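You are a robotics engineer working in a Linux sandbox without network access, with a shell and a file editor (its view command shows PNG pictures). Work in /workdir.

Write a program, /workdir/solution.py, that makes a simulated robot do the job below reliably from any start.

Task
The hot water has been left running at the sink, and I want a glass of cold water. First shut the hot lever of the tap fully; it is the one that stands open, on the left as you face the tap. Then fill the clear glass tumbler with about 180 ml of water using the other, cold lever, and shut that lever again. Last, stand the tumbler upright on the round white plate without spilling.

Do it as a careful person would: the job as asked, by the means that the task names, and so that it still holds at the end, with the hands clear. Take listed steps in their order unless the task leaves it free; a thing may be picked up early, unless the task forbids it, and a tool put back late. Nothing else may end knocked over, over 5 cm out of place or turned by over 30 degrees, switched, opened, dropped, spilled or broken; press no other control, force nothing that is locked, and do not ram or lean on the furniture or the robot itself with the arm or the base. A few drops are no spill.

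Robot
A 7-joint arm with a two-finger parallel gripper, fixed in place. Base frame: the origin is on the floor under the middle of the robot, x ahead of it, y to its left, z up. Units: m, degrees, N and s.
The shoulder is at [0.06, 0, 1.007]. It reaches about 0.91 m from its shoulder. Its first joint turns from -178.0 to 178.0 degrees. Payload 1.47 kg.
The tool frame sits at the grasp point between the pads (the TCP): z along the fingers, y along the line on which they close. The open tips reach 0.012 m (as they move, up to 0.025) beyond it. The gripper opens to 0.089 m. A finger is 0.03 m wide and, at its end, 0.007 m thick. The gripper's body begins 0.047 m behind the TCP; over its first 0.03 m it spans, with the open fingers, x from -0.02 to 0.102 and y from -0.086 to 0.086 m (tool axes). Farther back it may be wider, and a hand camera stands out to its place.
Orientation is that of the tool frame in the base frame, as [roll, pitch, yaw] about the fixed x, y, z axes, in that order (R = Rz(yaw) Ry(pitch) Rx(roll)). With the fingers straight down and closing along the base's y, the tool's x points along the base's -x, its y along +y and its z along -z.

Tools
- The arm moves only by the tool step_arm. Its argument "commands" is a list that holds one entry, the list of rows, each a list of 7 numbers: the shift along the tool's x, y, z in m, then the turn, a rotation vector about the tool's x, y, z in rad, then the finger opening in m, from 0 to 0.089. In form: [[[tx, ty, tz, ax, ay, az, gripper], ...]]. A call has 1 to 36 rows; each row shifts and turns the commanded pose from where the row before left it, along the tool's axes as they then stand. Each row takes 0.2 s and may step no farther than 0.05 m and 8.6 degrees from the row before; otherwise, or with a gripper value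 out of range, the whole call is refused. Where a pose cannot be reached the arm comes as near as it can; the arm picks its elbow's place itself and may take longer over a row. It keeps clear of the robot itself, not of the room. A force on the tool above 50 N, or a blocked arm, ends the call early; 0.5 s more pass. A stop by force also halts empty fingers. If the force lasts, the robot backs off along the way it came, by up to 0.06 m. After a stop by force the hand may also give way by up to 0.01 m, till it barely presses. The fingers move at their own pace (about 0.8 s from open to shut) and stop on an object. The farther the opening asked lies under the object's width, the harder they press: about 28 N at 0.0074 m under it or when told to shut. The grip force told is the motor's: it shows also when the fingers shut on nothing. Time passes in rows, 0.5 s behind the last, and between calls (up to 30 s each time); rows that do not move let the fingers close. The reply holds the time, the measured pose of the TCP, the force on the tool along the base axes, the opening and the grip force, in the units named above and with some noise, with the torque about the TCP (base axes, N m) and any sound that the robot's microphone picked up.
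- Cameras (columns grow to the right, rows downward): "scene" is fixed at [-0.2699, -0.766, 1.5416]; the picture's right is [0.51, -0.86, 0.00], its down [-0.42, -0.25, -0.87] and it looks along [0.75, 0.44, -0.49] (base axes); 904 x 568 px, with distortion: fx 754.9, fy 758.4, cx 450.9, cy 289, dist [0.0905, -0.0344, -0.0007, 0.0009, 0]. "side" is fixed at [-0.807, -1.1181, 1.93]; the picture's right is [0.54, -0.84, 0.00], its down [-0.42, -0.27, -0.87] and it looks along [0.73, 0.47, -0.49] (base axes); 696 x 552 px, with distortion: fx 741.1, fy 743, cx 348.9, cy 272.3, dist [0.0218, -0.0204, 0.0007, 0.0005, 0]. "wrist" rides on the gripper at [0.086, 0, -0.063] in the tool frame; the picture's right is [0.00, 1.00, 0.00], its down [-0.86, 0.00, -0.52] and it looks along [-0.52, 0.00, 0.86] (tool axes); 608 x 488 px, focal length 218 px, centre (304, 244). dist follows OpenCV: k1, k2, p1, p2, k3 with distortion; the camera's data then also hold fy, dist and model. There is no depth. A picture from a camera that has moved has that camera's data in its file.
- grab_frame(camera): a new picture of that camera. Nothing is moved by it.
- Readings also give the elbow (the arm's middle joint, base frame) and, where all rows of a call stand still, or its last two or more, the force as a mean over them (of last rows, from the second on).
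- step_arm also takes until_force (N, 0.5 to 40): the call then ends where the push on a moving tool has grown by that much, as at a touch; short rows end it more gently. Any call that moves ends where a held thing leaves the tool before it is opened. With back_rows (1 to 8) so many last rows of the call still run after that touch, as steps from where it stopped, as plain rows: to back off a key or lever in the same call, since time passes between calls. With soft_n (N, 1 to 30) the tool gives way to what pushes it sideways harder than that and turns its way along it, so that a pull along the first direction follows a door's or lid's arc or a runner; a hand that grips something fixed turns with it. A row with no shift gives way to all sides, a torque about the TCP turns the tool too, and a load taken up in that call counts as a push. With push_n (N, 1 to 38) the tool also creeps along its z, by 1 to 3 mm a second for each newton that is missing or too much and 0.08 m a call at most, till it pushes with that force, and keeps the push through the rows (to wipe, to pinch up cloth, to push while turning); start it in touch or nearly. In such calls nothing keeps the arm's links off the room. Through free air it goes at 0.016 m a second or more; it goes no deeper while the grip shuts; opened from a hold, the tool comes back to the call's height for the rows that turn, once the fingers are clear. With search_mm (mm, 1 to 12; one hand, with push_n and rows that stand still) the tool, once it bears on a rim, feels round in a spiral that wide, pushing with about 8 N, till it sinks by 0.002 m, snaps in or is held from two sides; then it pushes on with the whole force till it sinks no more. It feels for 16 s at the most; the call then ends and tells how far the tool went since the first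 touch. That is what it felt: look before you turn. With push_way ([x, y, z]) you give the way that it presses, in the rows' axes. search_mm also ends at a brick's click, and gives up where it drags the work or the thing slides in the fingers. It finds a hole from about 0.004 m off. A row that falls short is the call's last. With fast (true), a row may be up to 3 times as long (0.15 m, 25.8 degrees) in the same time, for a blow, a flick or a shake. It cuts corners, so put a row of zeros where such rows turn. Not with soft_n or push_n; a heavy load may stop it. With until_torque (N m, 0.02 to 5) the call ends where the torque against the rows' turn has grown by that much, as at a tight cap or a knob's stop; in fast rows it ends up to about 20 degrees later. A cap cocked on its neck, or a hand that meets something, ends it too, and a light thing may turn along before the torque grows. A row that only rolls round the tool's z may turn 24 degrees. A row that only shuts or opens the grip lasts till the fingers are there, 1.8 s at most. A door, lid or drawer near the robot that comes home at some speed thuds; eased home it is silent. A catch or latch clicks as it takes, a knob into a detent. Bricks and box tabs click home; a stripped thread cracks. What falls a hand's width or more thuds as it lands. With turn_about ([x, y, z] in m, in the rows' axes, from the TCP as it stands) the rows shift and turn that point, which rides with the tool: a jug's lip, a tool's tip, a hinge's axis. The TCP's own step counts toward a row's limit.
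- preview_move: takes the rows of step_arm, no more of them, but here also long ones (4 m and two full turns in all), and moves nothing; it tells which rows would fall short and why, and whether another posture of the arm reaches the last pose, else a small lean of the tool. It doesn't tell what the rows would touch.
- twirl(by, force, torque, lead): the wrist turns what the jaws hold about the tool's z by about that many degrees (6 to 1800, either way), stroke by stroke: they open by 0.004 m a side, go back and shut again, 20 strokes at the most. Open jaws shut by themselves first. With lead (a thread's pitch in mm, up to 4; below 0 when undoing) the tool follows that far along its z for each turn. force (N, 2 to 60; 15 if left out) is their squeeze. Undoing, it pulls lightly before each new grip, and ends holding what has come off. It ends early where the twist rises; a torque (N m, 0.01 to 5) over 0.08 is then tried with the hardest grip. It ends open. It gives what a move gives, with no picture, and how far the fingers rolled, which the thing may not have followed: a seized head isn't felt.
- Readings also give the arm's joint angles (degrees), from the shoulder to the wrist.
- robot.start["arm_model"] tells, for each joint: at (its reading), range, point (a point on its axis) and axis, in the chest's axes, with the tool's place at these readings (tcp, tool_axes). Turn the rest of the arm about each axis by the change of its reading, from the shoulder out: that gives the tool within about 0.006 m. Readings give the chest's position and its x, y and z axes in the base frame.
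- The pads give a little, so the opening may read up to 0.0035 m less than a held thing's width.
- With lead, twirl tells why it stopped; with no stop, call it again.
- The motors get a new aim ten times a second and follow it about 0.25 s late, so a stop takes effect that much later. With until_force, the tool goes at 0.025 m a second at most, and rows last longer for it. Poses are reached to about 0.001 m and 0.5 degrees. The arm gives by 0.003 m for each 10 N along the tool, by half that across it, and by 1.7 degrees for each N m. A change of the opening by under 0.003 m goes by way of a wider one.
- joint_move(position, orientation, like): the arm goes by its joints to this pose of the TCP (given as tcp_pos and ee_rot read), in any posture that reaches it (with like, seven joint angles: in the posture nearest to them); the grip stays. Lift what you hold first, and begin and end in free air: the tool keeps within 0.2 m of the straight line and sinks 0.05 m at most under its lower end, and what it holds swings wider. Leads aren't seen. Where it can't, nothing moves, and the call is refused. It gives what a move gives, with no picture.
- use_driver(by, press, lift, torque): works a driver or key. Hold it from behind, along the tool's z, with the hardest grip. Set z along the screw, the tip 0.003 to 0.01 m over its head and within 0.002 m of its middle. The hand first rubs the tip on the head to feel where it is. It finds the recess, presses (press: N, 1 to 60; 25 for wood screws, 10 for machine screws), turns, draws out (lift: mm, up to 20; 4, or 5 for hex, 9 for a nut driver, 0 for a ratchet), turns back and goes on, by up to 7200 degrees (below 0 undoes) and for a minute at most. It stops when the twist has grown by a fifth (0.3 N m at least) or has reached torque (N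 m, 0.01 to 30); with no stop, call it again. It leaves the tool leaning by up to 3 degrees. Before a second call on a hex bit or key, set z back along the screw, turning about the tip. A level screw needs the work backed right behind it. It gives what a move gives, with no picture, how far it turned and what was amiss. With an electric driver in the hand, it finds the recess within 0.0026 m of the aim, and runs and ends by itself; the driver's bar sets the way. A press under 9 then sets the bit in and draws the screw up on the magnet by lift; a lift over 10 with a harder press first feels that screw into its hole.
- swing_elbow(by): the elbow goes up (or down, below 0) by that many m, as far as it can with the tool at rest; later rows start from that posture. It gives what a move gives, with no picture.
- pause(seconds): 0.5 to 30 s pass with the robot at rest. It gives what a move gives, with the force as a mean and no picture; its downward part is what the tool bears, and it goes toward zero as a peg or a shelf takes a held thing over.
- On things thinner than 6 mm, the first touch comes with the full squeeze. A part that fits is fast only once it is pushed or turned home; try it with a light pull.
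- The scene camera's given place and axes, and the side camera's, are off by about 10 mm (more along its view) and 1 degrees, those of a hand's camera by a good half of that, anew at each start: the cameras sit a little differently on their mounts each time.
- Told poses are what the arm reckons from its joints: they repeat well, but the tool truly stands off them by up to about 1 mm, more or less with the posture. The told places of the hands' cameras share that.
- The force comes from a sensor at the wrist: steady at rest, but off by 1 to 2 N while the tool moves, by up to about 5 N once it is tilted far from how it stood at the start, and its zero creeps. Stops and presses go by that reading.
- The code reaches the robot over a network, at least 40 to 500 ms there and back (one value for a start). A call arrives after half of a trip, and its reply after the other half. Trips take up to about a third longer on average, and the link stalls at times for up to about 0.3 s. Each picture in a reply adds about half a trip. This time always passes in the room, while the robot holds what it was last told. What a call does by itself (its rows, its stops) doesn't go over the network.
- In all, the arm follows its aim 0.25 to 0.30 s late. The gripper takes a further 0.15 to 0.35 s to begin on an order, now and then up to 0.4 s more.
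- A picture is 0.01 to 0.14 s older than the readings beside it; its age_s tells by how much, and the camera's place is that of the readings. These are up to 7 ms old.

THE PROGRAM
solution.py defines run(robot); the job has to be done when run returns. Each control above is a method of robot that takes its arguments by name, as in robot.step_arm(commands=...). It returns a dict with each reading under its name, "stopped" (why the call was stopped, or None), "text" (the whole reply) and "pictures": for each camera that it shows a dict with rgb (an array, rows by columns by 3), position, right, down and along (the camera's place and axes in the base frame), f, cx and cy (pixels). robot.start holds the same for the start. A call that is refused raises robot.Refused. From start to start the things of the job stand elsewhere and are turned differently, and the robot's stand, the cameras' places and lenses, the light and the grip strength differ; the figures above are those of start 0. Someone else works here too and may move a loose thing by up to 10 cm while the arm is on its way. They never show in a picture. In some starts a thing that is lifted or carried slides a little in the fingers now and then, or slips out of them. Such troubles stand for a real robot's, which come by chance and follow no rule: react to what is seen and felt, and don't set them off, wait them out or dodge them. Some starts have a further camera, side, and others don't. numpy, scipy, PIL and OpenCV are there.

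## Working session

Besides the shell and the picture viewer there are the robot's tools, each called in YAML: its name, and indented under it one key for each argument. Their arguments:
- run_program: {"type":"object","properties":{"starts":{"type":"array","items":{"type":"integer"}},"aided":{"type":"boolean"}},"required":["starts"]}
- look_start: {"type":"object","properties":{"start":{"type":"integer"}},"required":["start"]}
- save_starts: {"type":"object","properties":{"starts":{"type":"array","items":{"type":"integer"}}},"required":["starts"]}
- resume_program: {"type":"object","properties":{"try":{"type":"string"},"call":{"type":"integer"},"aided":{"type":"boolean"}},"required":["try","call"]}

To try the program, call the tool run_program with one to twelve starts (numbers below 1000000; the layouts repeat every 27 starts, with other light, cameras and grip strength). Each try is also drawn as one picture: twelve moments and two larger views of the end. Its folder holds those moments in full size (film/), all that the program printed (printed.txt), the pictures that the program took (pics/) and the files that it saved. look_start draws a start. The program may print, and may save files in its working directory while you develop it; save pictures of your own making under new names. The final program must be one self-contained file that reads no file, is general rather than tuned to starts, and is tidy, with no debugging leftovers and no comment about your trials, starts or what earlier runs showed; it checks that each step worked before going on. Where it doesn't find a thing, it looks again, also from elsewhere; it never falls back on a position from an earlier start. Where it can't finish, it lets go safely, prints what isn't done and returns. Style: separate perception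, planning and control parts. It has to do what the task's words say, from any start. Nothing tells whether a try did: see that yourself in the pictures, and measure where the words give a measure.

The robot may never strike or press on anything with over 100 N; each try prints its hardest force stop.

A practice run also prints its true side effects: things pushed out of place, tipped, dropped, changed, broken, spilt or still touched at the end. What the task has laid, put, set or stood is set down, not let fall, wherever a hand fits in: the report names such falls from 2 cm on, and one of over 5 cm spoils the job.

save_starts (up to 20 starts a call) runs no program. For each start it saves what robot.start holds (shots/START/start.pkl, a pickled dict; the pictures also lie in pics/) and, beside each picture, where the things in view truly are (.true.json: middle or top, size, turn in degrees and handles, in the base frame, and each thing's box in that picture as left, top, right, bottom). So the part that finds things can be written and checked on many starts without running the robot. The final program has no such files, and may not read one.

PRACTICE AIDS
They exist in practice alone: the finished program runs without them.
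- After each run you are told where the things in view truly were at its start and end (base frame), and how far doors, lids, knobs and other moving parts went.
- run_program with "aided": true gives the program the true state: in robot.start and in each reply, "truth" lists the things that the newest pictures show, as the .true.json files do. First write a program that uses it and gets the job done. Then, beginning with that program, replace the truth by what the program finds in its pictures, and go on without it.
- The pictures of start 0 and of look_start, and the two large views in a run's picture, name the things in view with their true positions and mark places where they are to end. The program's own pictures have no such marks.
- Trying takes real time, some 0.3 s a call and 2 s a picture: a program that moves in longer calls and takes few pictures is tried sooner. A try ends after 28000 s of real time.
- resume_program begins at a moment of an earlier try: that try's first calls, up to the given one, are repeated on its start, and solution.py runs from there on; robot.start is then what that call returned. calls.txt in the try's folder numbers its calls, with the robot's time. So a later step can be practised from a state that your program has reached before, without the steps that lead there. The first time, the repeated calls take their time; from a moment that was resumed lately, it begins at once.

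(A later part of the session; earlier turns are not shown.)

```bash
cd /workdir; cmp solution.py dev/final_b.py && echo same; ls; ls -d tries/025* 2>/dev/null; ls -d */025* 2>/dev/null; cat dev/t_fin.py
```

```text
same
dev
pics
runs
shots
solution.py
src
start0
v
runs/025_start130459
runs/025_start15881
runs/025_start266701
runs/025_start324
runs/025_start325
runs/025_start326
runs/025_start4177
runs/025_start48213
runs/025_start512344
runs/025_start77120
runs/025_start9032
runs/025_start908017
from lib import *
import json,os
from PIL import Image
L,_=run_of('021_start239'); v=viewof(L['1_survey']); NOM=np.linalg.inv(v.tool)@v.told
def load_pic(f):
    p={k:(np.array(x) if isinstance(x,list) else x) for k,x in json.load(open(f[:-4]+'.json')).items()}; p['rgb']=np.array(Image.open(f).convert('RGB')); return p
def wv(f,op):
    p=load_pic(f); t=View(p).told@np.linalg.inv(NOM); return View(p,t,op)
for d in sorted(glob.glob('/workdir/runs/'+sys.argv[1]))[int(sys.argv[2])::2]:
    F=sorted(glob.glob(d+'/pics/*_wrist.png'))[1:]
    S=[View(load_pic(f)) for f in glob.glob(d+'/pics/000_s*.png')]
    k=0
    while abs(wv(F[k],.089).tool[2,2])>.95: k+=1
    W=[wv(f,.0888) for f in F[k:k+4]]
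    T,M=measure_sink(W[:1],find_sink(S+W[:1])[0],np.eye(4)); T,M=measure_sink(W,T,M); room=Room(T)
    out=[]; last=None
    for f in F[k+4:]:
        v=wv(f,.078); v.remount(M); pitch=np.degrees(np.arcsin(-v.tool[2,2])); n=os.path.basename(f)[:3]
        if abs(pitch-20)>2: out.append('L'); continue
        g=find_held_glass(v) if v.tool[2,3]<1.05 else None
        if g is None: out.append('.'); continue
        sag=(held_foot(v.tool)[2]-g[2,3])*1000; p=room.local(g[:3,3])
        out.append(f'[{n}: sag {sag:.0f} at {p[0]:.2f},{p[1]:.2f}]' if sag>4 else 'h')
    v=wv(F[-1],.089); v.remount(M); room.plate=find_plate(v,room); gl=find_glass(v,room,room.plate)
    print(os.path.basename(d),''.join(out),'end ml',water_volume(v,pose_of(gl)),flush=True)
    c=v.project(gl+.045*UP).astype(int); im=v.lens['rgb'][max(c[1]-75,0):c[1]+75,c[0]-75:c[0]+75,::-1]; im=cv2.resize(im,(375,375),interpolation=cv2.INTER_CUBIC)
    cv2.putText(im,d[-3:],(5,20),0,.7,(0,255,0),2); cv2.imwrite(f'/workdir/v/end_{os.path.basename(d)}.png',im)
```

```bash
cd /workdir/dev; (timeout 550 python3 t_fin.py '025_*' 0 > /tmp/fin0.txt 2>&1 &  timeout 550 python3 t_fin.py '025_*' 1 > /tmp/fin1.txt 2>&1; wait); cat /tmp/fin0.txt /tmp/fin1.txt
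```

```text
025_start130459 LL..hhhhhhhhhhhhhhhh.L..hhhhhh. end ml None
025_start266701 LL..hhhhhhhhhhhhhhhh.L..hhhhhh. end ml 178.45923903603418
025_start325 LL..hhhhhhhhhhhhhhhh.L..hh[176: sag 4 at -0.25,0.44][179: sag 4 at -0.16,0.44][182: sag 4 at -0.14,0.44]. end ml 186.60633868846259
025_start4177 LL..hhhhhhhhhhhhhhhhh.L..hhhhhh. end ml 180.89886835828503
025_start512344 LL..hhhhhhhhhhhhhhhhh.L..hhhhhh. end ml 179.158364318957
025_start9032 LL..hhhhhhhhhhhhhhhh.L..hhhhh. end ml 181.13341150324618
025_start15881 LL..hhhhhhhhhhhhhhhh.LL..hhhhhh[201: sag 5 at -0.08,0.58][205: sag 5 at -0.17,0.54][208: sag 5 at -0.23,0.50]..h[230: sag 15 at -0.23,0.50]..hh[255: sag 21 at -0.23,0.50]..h[277: sag 16 at -0.23,0.50]..hhhh.L..hhh[338: sag 4 at -0.18,0.53][342: sag 4 at -0.10,0.57][345: sag 4 at -0.08,0.58]. end ml 175.9528394304441
025_start324 LLL..hhhhhhhhhhhhhhhh.L..hhhhhh. end ml None
025_start326 LL..hhhhhhhhhhhhhhhh.L..hhhhh. end ml None
025_start48213 LL..hhhhhhhhhhhhhhhhh.L..hhhhhhh. end ml 184.0360833033832
025_start77120 LLL..hhhhhhhhhhhhhhhhh.L..hhhhhh. end ml 184.33168834738814
025_start908017 LL..L..hhhhhhhhhhhhhhh.L..hhhhhh. end ml 180.19152578318736
```

```bash
cd /workdir/runs; for d in 025_*; do echo "== $d"; cat $d/printed.txt | head -20; tail -1 $d/calls.txt | cut -c1-150; done; ls 025_start15881 025_start15881/film
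```

```text
== 025_start130459
The glass holds about 180 ml.
Done.
160 328.2 s step_arm
== 025_start15881
The glass holds about 181 ml.
Done.
309 698.8 s step_arm
== 025_start266701
The glass holds about 180 ml.
Done.
162 327.1 s step_arm
== 025_start324
The glass holds about 183 ml.
Done.
174 390.1 s step_arm
== 025_start325
The glass holds about 181 ml.
Done.
157 330.2 s step_arm
== 025_start326
The glass holds about 181 ml.
Done.
155 362.8 s step_arm
== 025_start4177
The glass holds about 182 ml.
Done.
163 341.7 s step_arm
== 025_start48213
The glass holds about 181 ml.
Done.
167 346.9 s step_arm
== 025_start512344
The glass holds about 180 ml.
Done.
164 356.0 s step_arm
== 025_start77120
The glass holds about 181 ml.
Done.
178 377.9 s step_arm
== 025_start9032
The glass holds about 179 ml.
Done.
156 324.6 s step_arm
== 025_start908017
The glass holds about 184 ml.
Done.
170 344.9 s step_arm
025_start15881:
calls.txt
film
film.png
pics
printed.txt
solution.py

025_start15881/film:
00_0s.png
01_29s.png
02_63s.png
03_94s.png
04_131s.png
05_164s.png
06_234s.png
07_296s.png
08_370s.png
09_466s.png
10_578s.png
11_699s.png
```

View /workdir/runs/025_start15881/film.png

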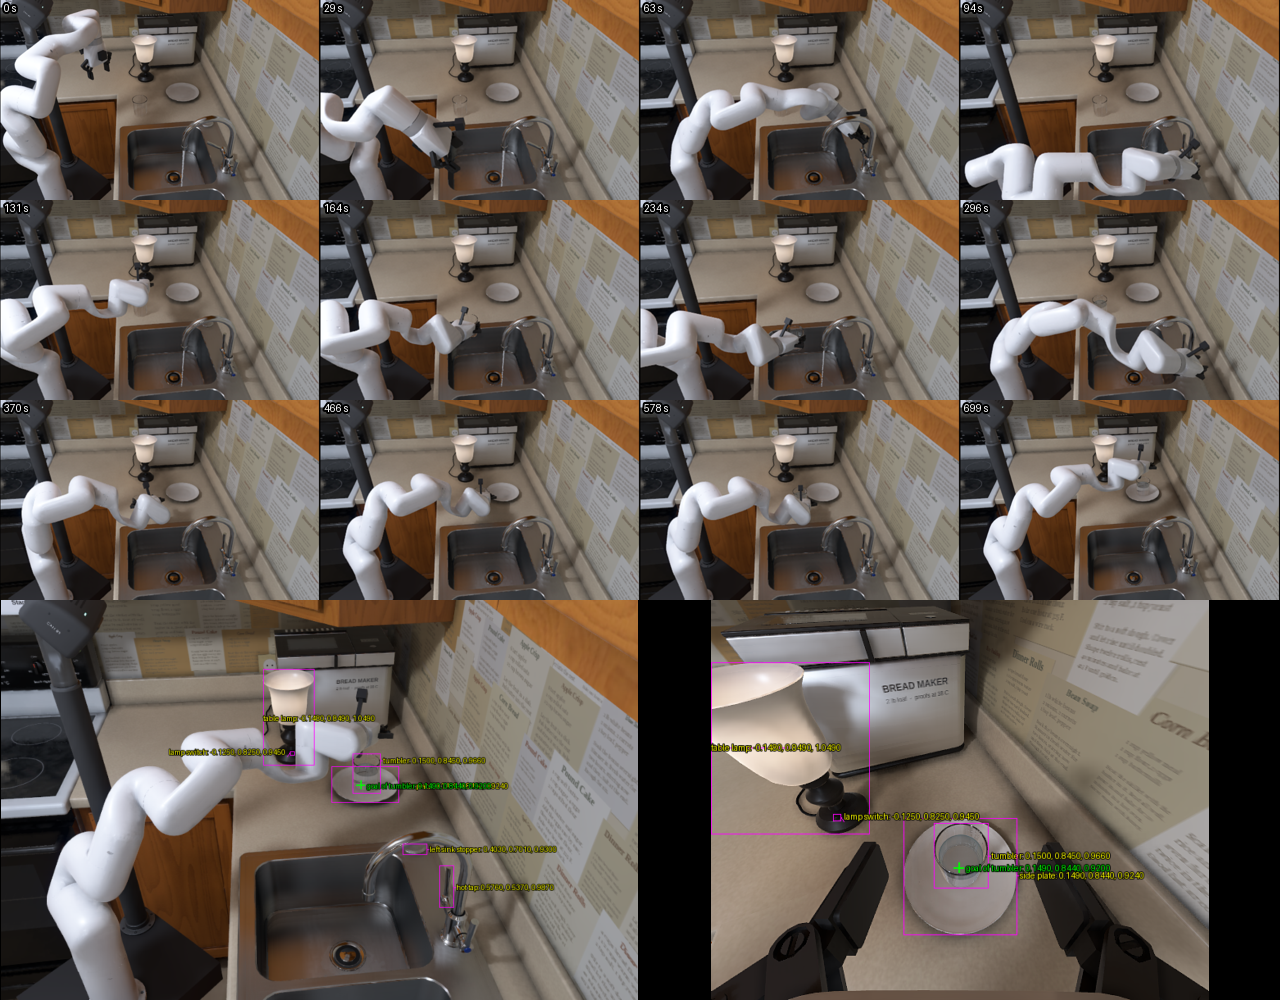

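```bash
cd /workdir; sed -n 120,310p runs/025_start15881/calls.txt | cut -c1-60 | paste - - - - | column -t | head -60; python3 - <<'E'
import glob,cv2,numpy as np
F=sorted(glob.glob('/workdir/v/end_025_*.png'))
I=[cv2.resize(cv2.imread(f),(300,300)) for f in F]
cv2.imwrite('/workdir/v/ends_025.png',np.vstack([np.hstack(I[i:i+4]) for i in range(0,12,4)]))
print(F)
E
```

```text
['/workdir/v/end_025_start130459.png', '/workdir/v/end_025_start15881.png', '/workdir/v/end_025_start266701.png', '/workdir/v/end_025_start324.png', '/workdir/v/end_025_start325.png', '/workdir/v/end_025_start326.png', '/workdir/v/end_025_start4177.png', '/workdir/v/end_025_start48213.png', '/workdir/v/end_025_start512344.png', '/workdir/v/end_025_start77120.png', '/workdir/v/end_025_start9032.png', '/workdir/v/end_025_start908017.png']bash: column: command not found
```

View /workdir/v/ends_025.png

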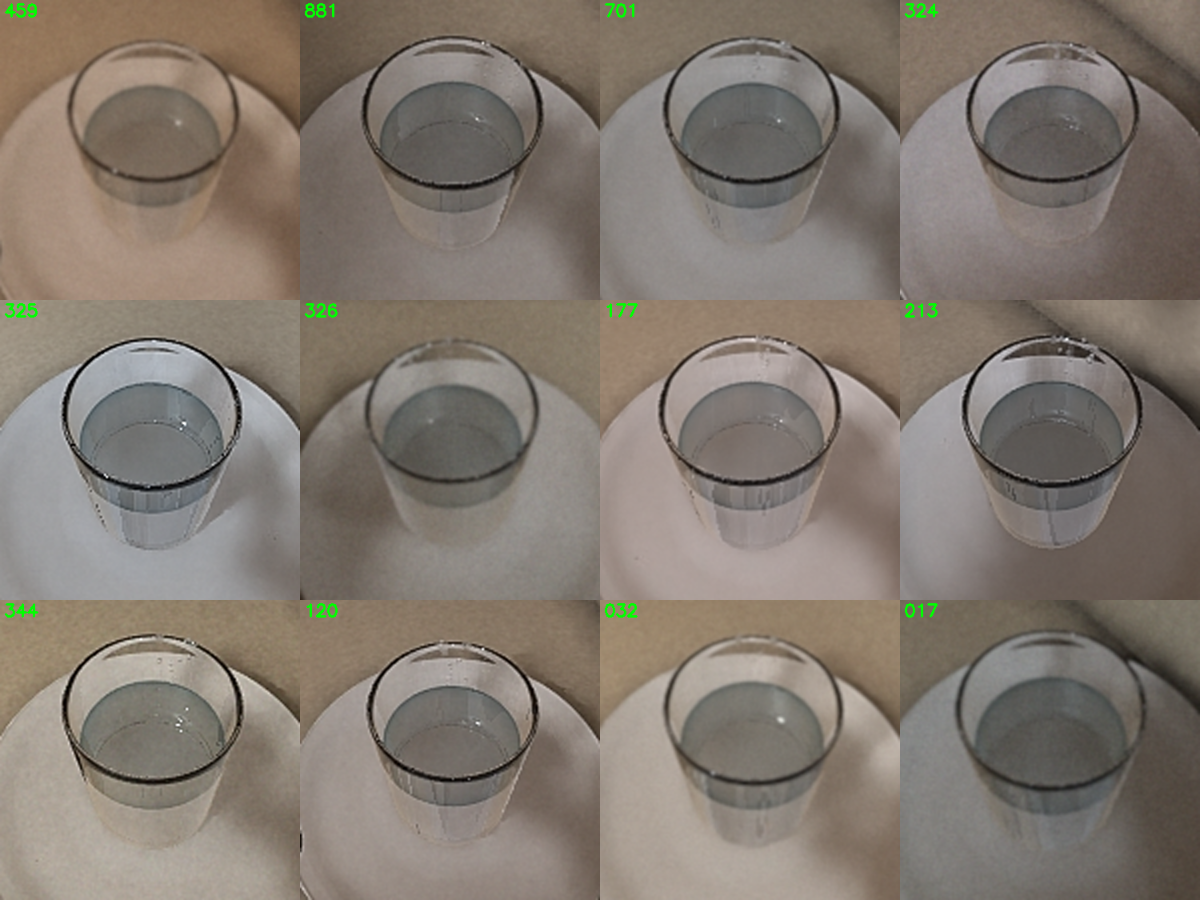

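```bash
cd /workdir; grep -nEi 'open\(|pickle|truth|imread|imwrite|\.save|start [0-9]|trial|debug|TODO' solution.py; python3 -m py_compile solution.py && echo compiles; grep -n '^def \|^class \|^# ' solution.py | tail -45; echo; awk '/^class Job/,0' solution.py | tail -330
```

```text
compiles
616:# ======================================================================================
628:# Places for the hand: the TCP in the tap's frame, its heading and its pitch.
632:# The hand goes to the tap and leaves it through these gates, well clear of the spout.
635:# The robot's column and the mast behind it: their tops, from the shoulder, and their radii.
637:# Balls round the arm: the joint that one is measured from, its offset along the forearm,
638:# a joint and its offset along that one's axis, and its radius.
642:# Balls round the hand: x, y, z in the tool frame and radius.
649:class Kinematics:
710:def distance_to_room(room, points, mind_glass):
734:def distance_to_stand(offsets):
745:class Route:
753:def shortfall(values, wanted):
757:def best_first(routes, dearest=np.inf):
761:class Planner:
852:def aimed(room, position, heading, pitch):
861:def bearing(room, origin, target):
867:def place_pose(room, place, ahead=0.0, swing=0.0):
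872:def free_pose(room, tool):
880:def lookout_options(room, place):
889:def lever_pose(room, side, angle, heading, pitch):
899:def lever_stroke(room, side, start, end, style, count):
908:def lever_standoffs(room, side, pose):
914:def lever_options(room, side, start, end):
923:def glass_pose(room, foot, heading):
929:def held_foot(tool):
934:def glass_standoffs(pose):
941:def lifted(pose):
945:def can_stand(room, feet):
953:def free_spot(room, near, within, margin):
962:def stream_options(room, shoulder):
972:def stand_options(room, shoulder, foot):
981:def parking_options(room, shoulder):
989:def plate_options(room, shoulder):
993:def pick_options(room, shoulder, onward):
1004:def carry_poses(room, tool, goal, higher):
1017:# ======================================================================================
1018:# Control: the arm
1019:# ======================================================================================
1025:def glide(start, targets, speed):
1038:class Arm:
1106:# ======================================================================================
1107:# Control: the job
1108:# ======================================================================================
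1123:class Job:
1546:def run(robot):

        raise Trouble(f"{name} is nowhere to be seen standing on the counter")

    def read_lever(self, side):
        for place in (BESIDE_TAP[-side], BEFORE_TAP[-side]):
            angle = find_lever(self.look_from(place), self.room, side)
            if angle is not None:
                return angle
        raise Trouble("the lever cannot be made out")

    # ---------------------------------------------------------------- the levers

    def turn_lever(self, side, end):
        """Takes a lever by its handle, turns it to that angle or to its stop, and lets go."""
        arm, room = self.arm, self.room
        start = room.levers[side]
        route = self.travel(lever_options(room, side, start, end))
        _, wide, near, on_handle = route.poses[:4]
        arm.opening = ROUND_LEVER
        arm.go(wide, near)
        room.levers[side], self.felt_stop[side] = None, False
        if arm.move(on_handle, until_force=6):
            arm.grip(SHUT, soft_n=3)
            arm.command = arm.measured()
            if self.grips_lever():
                along_axis = room.tap[:3, 1]
                aside = (arm.command - on_handle)[:3, 3] @ along_axis * along_axis
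                rows = int(abs(end - start) / LEVER_ROW) + 1
                stroke = lever_stroke(room, side, start, end, route.choice, rows + 1)
                free = arm.follow([shifted(pose, aside) for pose in stroke[1:]], until_force=20)
                if end < 0:
                    # Weak pads slide on at the stop; then a push on a shut-looking lever counts.
                    self.felt_stop[side] = (not free and self.press_home()) or start < SHUT_WITHIN
            arm.grip(ROUND_LEVER)
        arm.rest()
        arm.go(*lever_standoffs(room, side, arm.command)[::-1])

    def grips_lever(self):
        return ROD_RADII[0] < self.arm.width() < 3 * ROD_RADII[1]

    def press_home(self):
        """Pushes the held lever until it gives no farther. Tells whether it got there.

        The hand yields after a stop by force, so it leans on the lever once more to let go.
        """
        arm, onward = self.arm, self.room.tap[:3, 0]
        for _ in range(4):
            if not self.grips_lever():
                break
            before = arm.measured()
            arm.move(shifted(arm.command, 0.008 * onward), speed=0.01, until_force=16)
            if (arm.measured() - before)[:3, 3] @ onward < 0.0005:
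                arm.move(shifted(arm.command, 0.004 * onward), speed=0.01)
                return True
        return False

    def set_lever(self, side, end, will_do):
        """Turns a lever until a picture shows it at an angle that will do."""
        levers = self.room.levers
        for turns_left in (3, 2, 1, 0):
            if levers[side] is None:
                levers[side] = self.read_lever(side)
            if will_do(levers[side]):
                return
            if turns_left:
                self.turn_lever(side, end)
        raise Trouble(f"the lever stays at {levers[side]:.0f} degrees")

    def shut_lever(self, side):
        self.set_lever(side, PAST_SHUT, lambda angle: self.felt_stop[side] and angle < SHUT_WITHIN)

    # ---------------------------------------------------------------- the glass

    def close_in(self, heading):
        """Brings the open fingers round the glass, looking as they come.

        Tells whether that worked; it does not if the glass has been moved meanwhile.
        """
        arm, room = self.arm, self.room
        arm.opening = OPEN
        for stage, leeway in ((1, 0.02), (2, 0.008)):
            arm.go(glass_standoffs(glass_pose(room, room.glass, heading))[stage])
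            expected, room.glass = room.glass, find_glass(self.look(), room, room.glass)
            if room.glass is None or np.linalg.norm(room.glass - expected) > leeway:
                return False
        if not arm.move(glass_pose(room, room.glass, heading), until_force=4):
            return False
        glass = find_held_glass(self.look())
        lip = room.glass + RIM_HEIGHT * UP
        return glass is not None and np.linalg.norm(apply(glass, RIM_HEIGHT * UP) - lip) < 0.008

    def grips_glass(self):
        return self.arm.width() > ON_GLASS + 0.008

    def take_glass(self, onward):
        """Grips the glass from the side and lifts it. Gives the choice among the onward ways."""
        arm, room = self.arm, self.room
        for _ in range(5):
            if room.glass is None:
                room.glass = self.search(find_glass, "the glass")
            options = pick_options(room, self.kinematics.shoulder, onward)
            heading, choice = self.travel(options, mind_glass=False).choice
            if self.close_in(heading):
                arm.grip(ON_GLASS)
                if self.grips_glass():
                    self.holding = True
                    arm.move(lifted(arm.command), speed=0.04)
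                    return choice
            self.withdraw()
        raise Trouble("the glass cannot be gripped")

    def withdraw(self):
        """Opens the fingers and takes them straight up, clear of wherever the glass may be."""
        arm = self.arm
        self.holding = False
        if arm.opening != OPEN:
            arm.grip(OPEN)
        rise = WORKTOP + GLASS_HEIGHT + 0.055 - arm.command[2, 3]
        arm.go(shifted(arm.command, max(rise, 0) * UP), speed=0.08)

    def check_hold(self):
        """Feels and looks how the glass hangs. Gives the view, and the glass's pose if it shows."""
        view = self.look()
        if not self.grips_glass():
            self.room.glass = None
            self.withdraw()
            return view, None
        glass = find_held_glass(view)
        self.sag = MOST_SAG if glass is None else held_foot(view.tool)[2] - glass[2, 3]
        return view, glass

    def slack(self):
        """How much higher the hand has to be for a glass that has slid."""
        return self.sag if self.sag > SLID else 0.0

    def bring(self, ways):
        """Carries the glass to the first pose of one of the ways, and gives that way.

        It takes the glass first, and anew where it has slid and can be stood down nearby.
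        """
        arm, room, shoulder = self.arm, self.room, self.kinematics.shoulder
        choice, bumps = None, 0
        for _ in range(40):
            if not self.holding:
                choice, bumps = self.take_glass(ways(room, shoulder)), 0
            self.check_hold()
            if not self.holding:
                continue
            if bumps > 4:
                raise Trouble("something is in the way of the glass")
            options = ways(room, shoulder)
            choice = self.planner.keep_or_choose(arm.joints(), options, choice)
            way, foot = options[choice], held_foot(arm.command)
            refuge = free_spot(room, foot, 0.08, 0.005) if self.slack() else None
            goal = way[0] if refuge is None else shifted(arm.command, refuge - foot)
            poses = carry_poses(room, arm.command, goal, self.slack() + min(bumps, 2) * CARRY_LIFT)
            there = gap(poses[0], poses[-1])[0] < 0.005
            if there and refuge is not None:
                self.lower(refuge)
                self.let_go()
                continue
            if gap(arm.command, poses[0])[0] > 0.002:
                arm.move(poses[0], speed=0.04)
            if there:
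                return way
            bumps += not arm.follow(poses[1:ROWS_TO_A_LEG + 1], until_force=2.5)
        raise Trouble("the glass does not get there")

    def lower(self, foot):
        """Lowers the glass onto that point by feel. Gives how much too early it touched."""
        arm = self.arm
        down = shifted(arm.command, foot - held_foot(arm.command))
        if arm.move(shifted(down, (min(self.sag, 0) - 0.01) * UP), speed=0.012, until_force=3):
            raise Trouble("there is nothing under the glass to stand it on")
        return (arm.measured() - down)[2, 3] - self.sag

    def let_go(self):
        """Releases the standing glass and takes the hand back and up."""
        arm = self.arm
        self.room.glass = self.room.ground(held_foot(arm.command))
        arm.grip(OPEN)
        self.holding = False
        arm.rest()
        _, far, near = glass_standoffs(arm.command)
        arm.go(near, speed=0.06)
        arm.go(far)

    def see_it_stand(self):
        self.room.glass = find_glass(self.look(), self.room, self.room.glass)
        if self.room.glass is None:
            self.room.glass = self.search(find_glass, "the glass")

    def park(self):
        """Stands the held glass on the counter."""
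        self.lower(held_foot(self.bring(parking_options)[1]))
        self.let_go()
        self.see_it_stand()

    def dip(self, ready, under, seconds):
        """Holds the glass in the stream for about that long."""
        arm = self.arm
        ready, under = (shifted(pose, self.slack() * UP) for pose in (ready, under))
        rows = int(np.clip(round((seconds - DIP_TRANSIT) / ROW_TIME), 0, MOST_ROWS - 11))
        self.seconds_in_stream += DIP_TRANSIT + rows * ROW_TIME
        way_in, way_out = glide(arm.command, [under], 0.1), glide(under, [ready], 0.1)
        if not arm.follow(way_in + [under] * rows + way_out):
            arm.go(ready)
        arm.rest(STILLING)

    def filled(self):
        return self.volume > WANTED_ML - CLOSE_ENOUGH_ML

    def fill(self):
        """Dips the glass in the stream, reading the level each time, till it holds enough.

        Where the level does not show, it is reckoned from the flow so far.
        """
        way = self.bring(stream_options)
        for _ in range(10):
            if self.filled():
                return
            if not self.volume and self.seconds_in_stream > 2.5 * FIRST_DIP:
                raise Trouble("no water shows in the glass")
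            flow = self.volume / max(self.seconds_in_stream, DIP_TRANSIT)
            missing = WANTED_ML - self.volume
            portion = missing if missing < 60 else missing - 30
            self.dip(*way, portion / flow if flow else FIRST_DIP)
            view, glass = self.check_hold()
            if not self.holding:
                self.volume = self.seconds_in_stream = 0.0
                raise Trouble("the glass has slipped out of the fingers")
            level = None if glass is None else water_volume(view, glass)
            self.volume = level or flow * self.seconds_in_stream
        raise Trouble(f"the glass holds only {self.volume:.0f} ml")

    # ---------------------------------------------------------------- the steps

    def survey(self):
        """Finds the sink, the spout, the levers, the plate and the glass."""
        self.room = room = Room(self.search_sink())
        self.planner = Planner(self.kinematics, room)
        views = []
        for place in (BEFORE_TAP[HOT], OVER_COUNTER, BEFORE_TAP[COLD]):
            views.append(self.look_from(place))
            room.tap = find_sink(self.first_views + views)[0]
            if self.calibrate(views):
                break
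        else:
            raise Trouble("the sink does not look as expected")
        for place in (BESIDE_TAP[HOT], BEFORE_TAP[COLD], BESIDE_TAP[COLD]):
            views.append(self.look_from(place))
        swivel = find_swivel(views[-4:], room) if self.calibrate(views) else None
        if swivel is None:
            raise Trouble("the tap does not look as expected")
        overview, left, _, right = views[-4:]
        room.swivel = swivel
        room.levers = {HOT: find_lever(right, room, HOT), COLD: find_lever(left, room, COLD)}
        room.plate = find_plate(overview, room)
        room.glass = room.home = find_glass(overview, room)

    def shut_hot(self):
        self.shut_lever(HOT)

    def draw_water(self):
        room = self.room
        if room.plate is None:
            room.plate = self.search(find_plate, "the plate")
        if room.home is None:
            room.glass = room.home = self.search(find_glass, "the glass")
        if not self.filled():
            self.running = True
            self.set_lever(COLD, GENTLE_STREAM, lambda angle: abs(angle - GENTLE_STREAM) < 7)
            self.fill()
        self.turn_off()
        print(f"The glass holds about {self.volume:.0f} ml.")

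    def turn_off(self):
        """Frees the hand, and shuts the cold lever if it has been opened."""
        if self.holding:
            self.park()
        if self.running:
            self.shut_lever(COLD)
            self.running = False

    def serve(self):
        room = self.room
        for _ in range(4):
            if abs(self.lower(held_foot(self.bring(plate_options)[1]))) > LEVEL_WITHIN:
                self.park()                         # it met the rim, or the bare counter
                room.plate = self.search(find_plate, "the plate")
                continue
            self.let_go()
            self.see_it_stand()
            if room.from_plate(room.glass) + PLATE_RADIUS < CENTRED_WITHIN:
                self.get_clear()
                return
        raise Trouble("the glass does not come to stand in the middle of the plate")

    def make_safe(self):
        """Puts the glass down, turns the water off and takes the hand away, as far as it can."""
        self.attempt(self.turn_off)
        if self.holding:
            print("The glass is still in the hand.")
        elif self.room:
            self.attempt(self.get_clear)
        if self.running:
            print("The cold water may still be running.")

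    def attempt(self, step):
        """Runs a step, and once more if it fails. Tells whether it worked."""
        for _ in range(2):
            try:
                step()
                return True
            except (Trouble, self.robot.Refused) as trouble:
                print(f"Trouble: {trouble}.")
        return False


def run(robot):
    job = Job(robot)
    steps = [("find the things", job.survey),
             ("shut the hot lever", job.shut_hot),
             ("draw the cold water", job.draw_water),
             ("stand the glass on the plate", job.serve)]
    for number, (_, step) in enumerate(steps):
        if not job.attempt(step):
            job.make_safe()
            print("Not done:", "; ".join(name for name, _ in steps[number:]))
            return
    print("Done.")
```

```bash
cd /workdir; python3 - <<'E'
import glob,cv2,numpy as np,os
F=sorted(glob.glob('runs/025_start15881/pics/*_wrist.png'))
F=[f for f in F if int(os.path.basename(f)[:3])>=190]
print(len(F),[os.path.basename(f)[:3] for f in F])
I=[]
for f in F:
    im=cv2.resize(cv2.imread(f)[100:420,144:464],(220,220)); cv2.putText(im,os.path.basename(f)[:3],(5,20),0,.7,(0,255,0),2); I.append(im)
while len(I)%7: I.append(np.zeros_like(I[0]))
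cv2.imwrite('v/s15881.png',np.vstack([np.hstack(I[i:i+7]) for i in range(0,len(I),7)]))
E
```

```text
36 ['191', '194', '197', '201', '205', '208', '219', '222', '226', '230', '241', '244', '247', '251', '255', '266', '269', '273', '277', '287', '291', '294', '298', '302', '305', '313', '317', '321', '325', '328', '332', '335', '338', '342', '345', '352']
```

View /workdir/v/s15881.png

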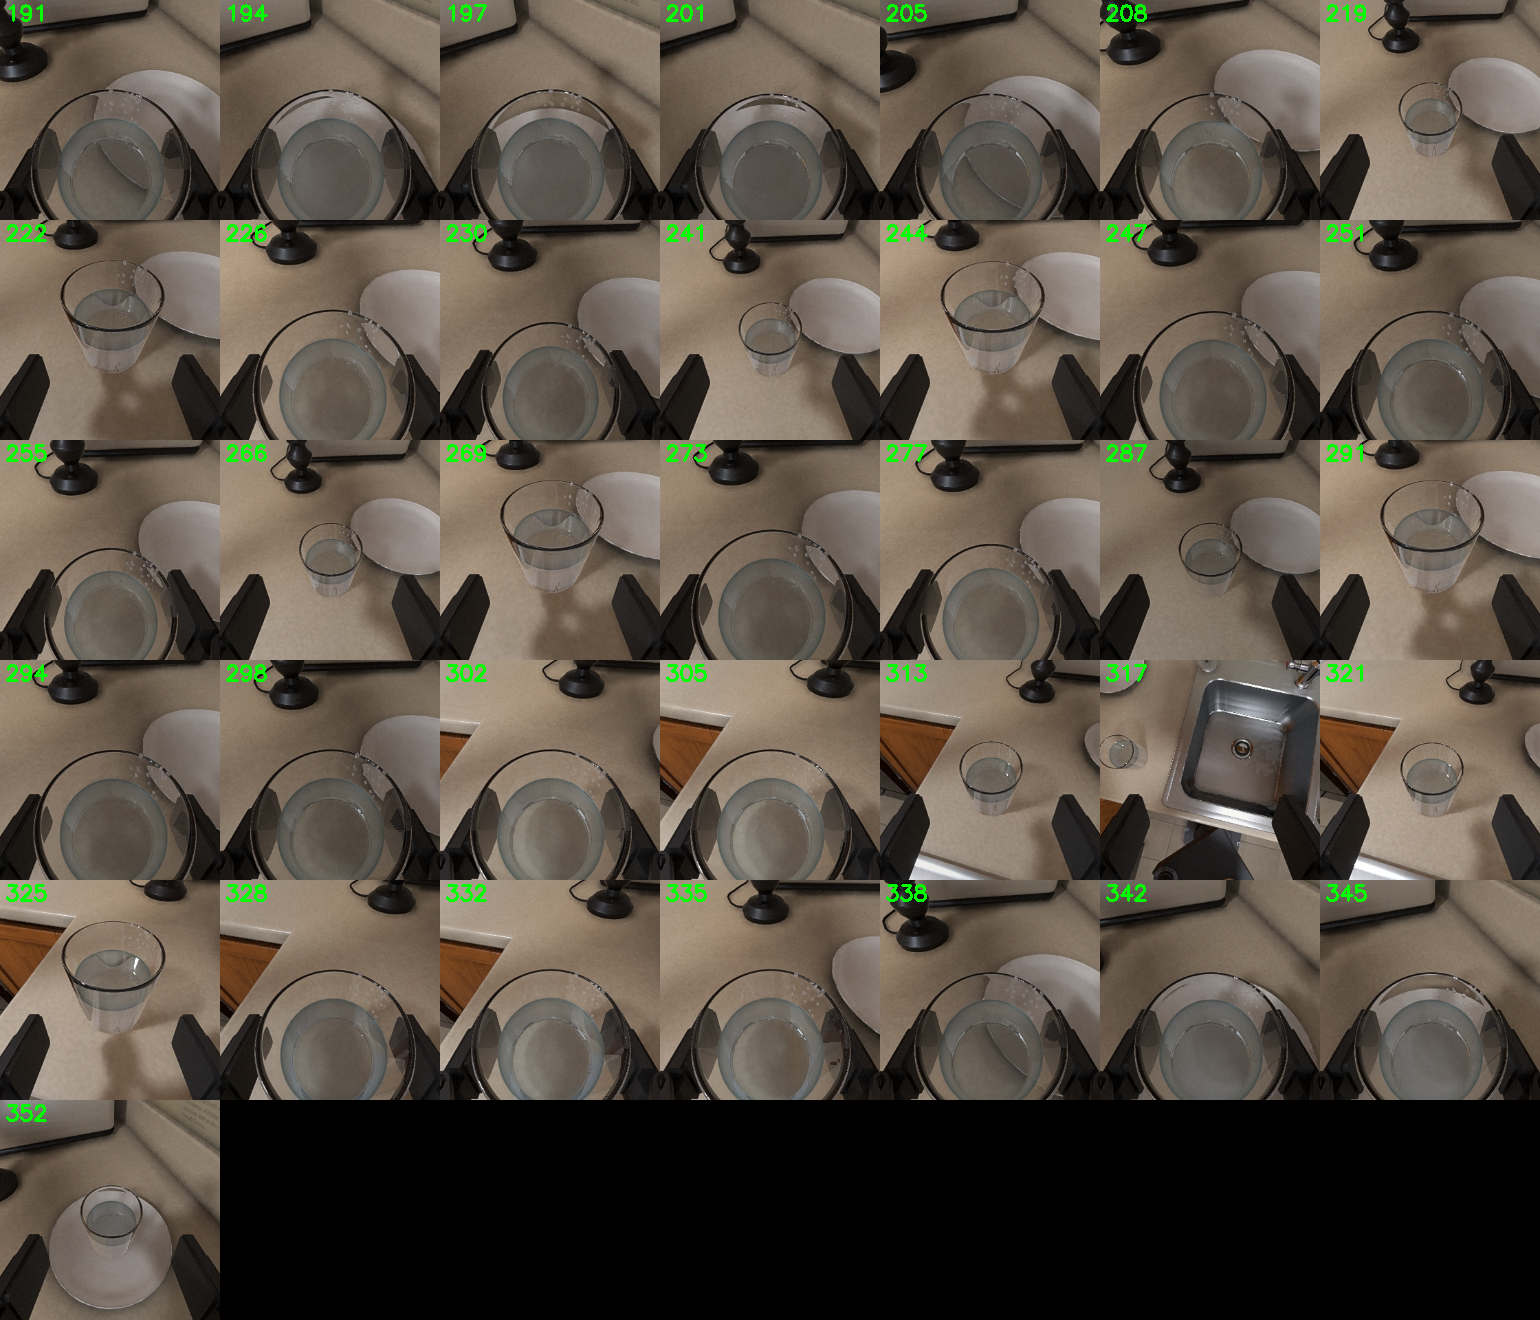

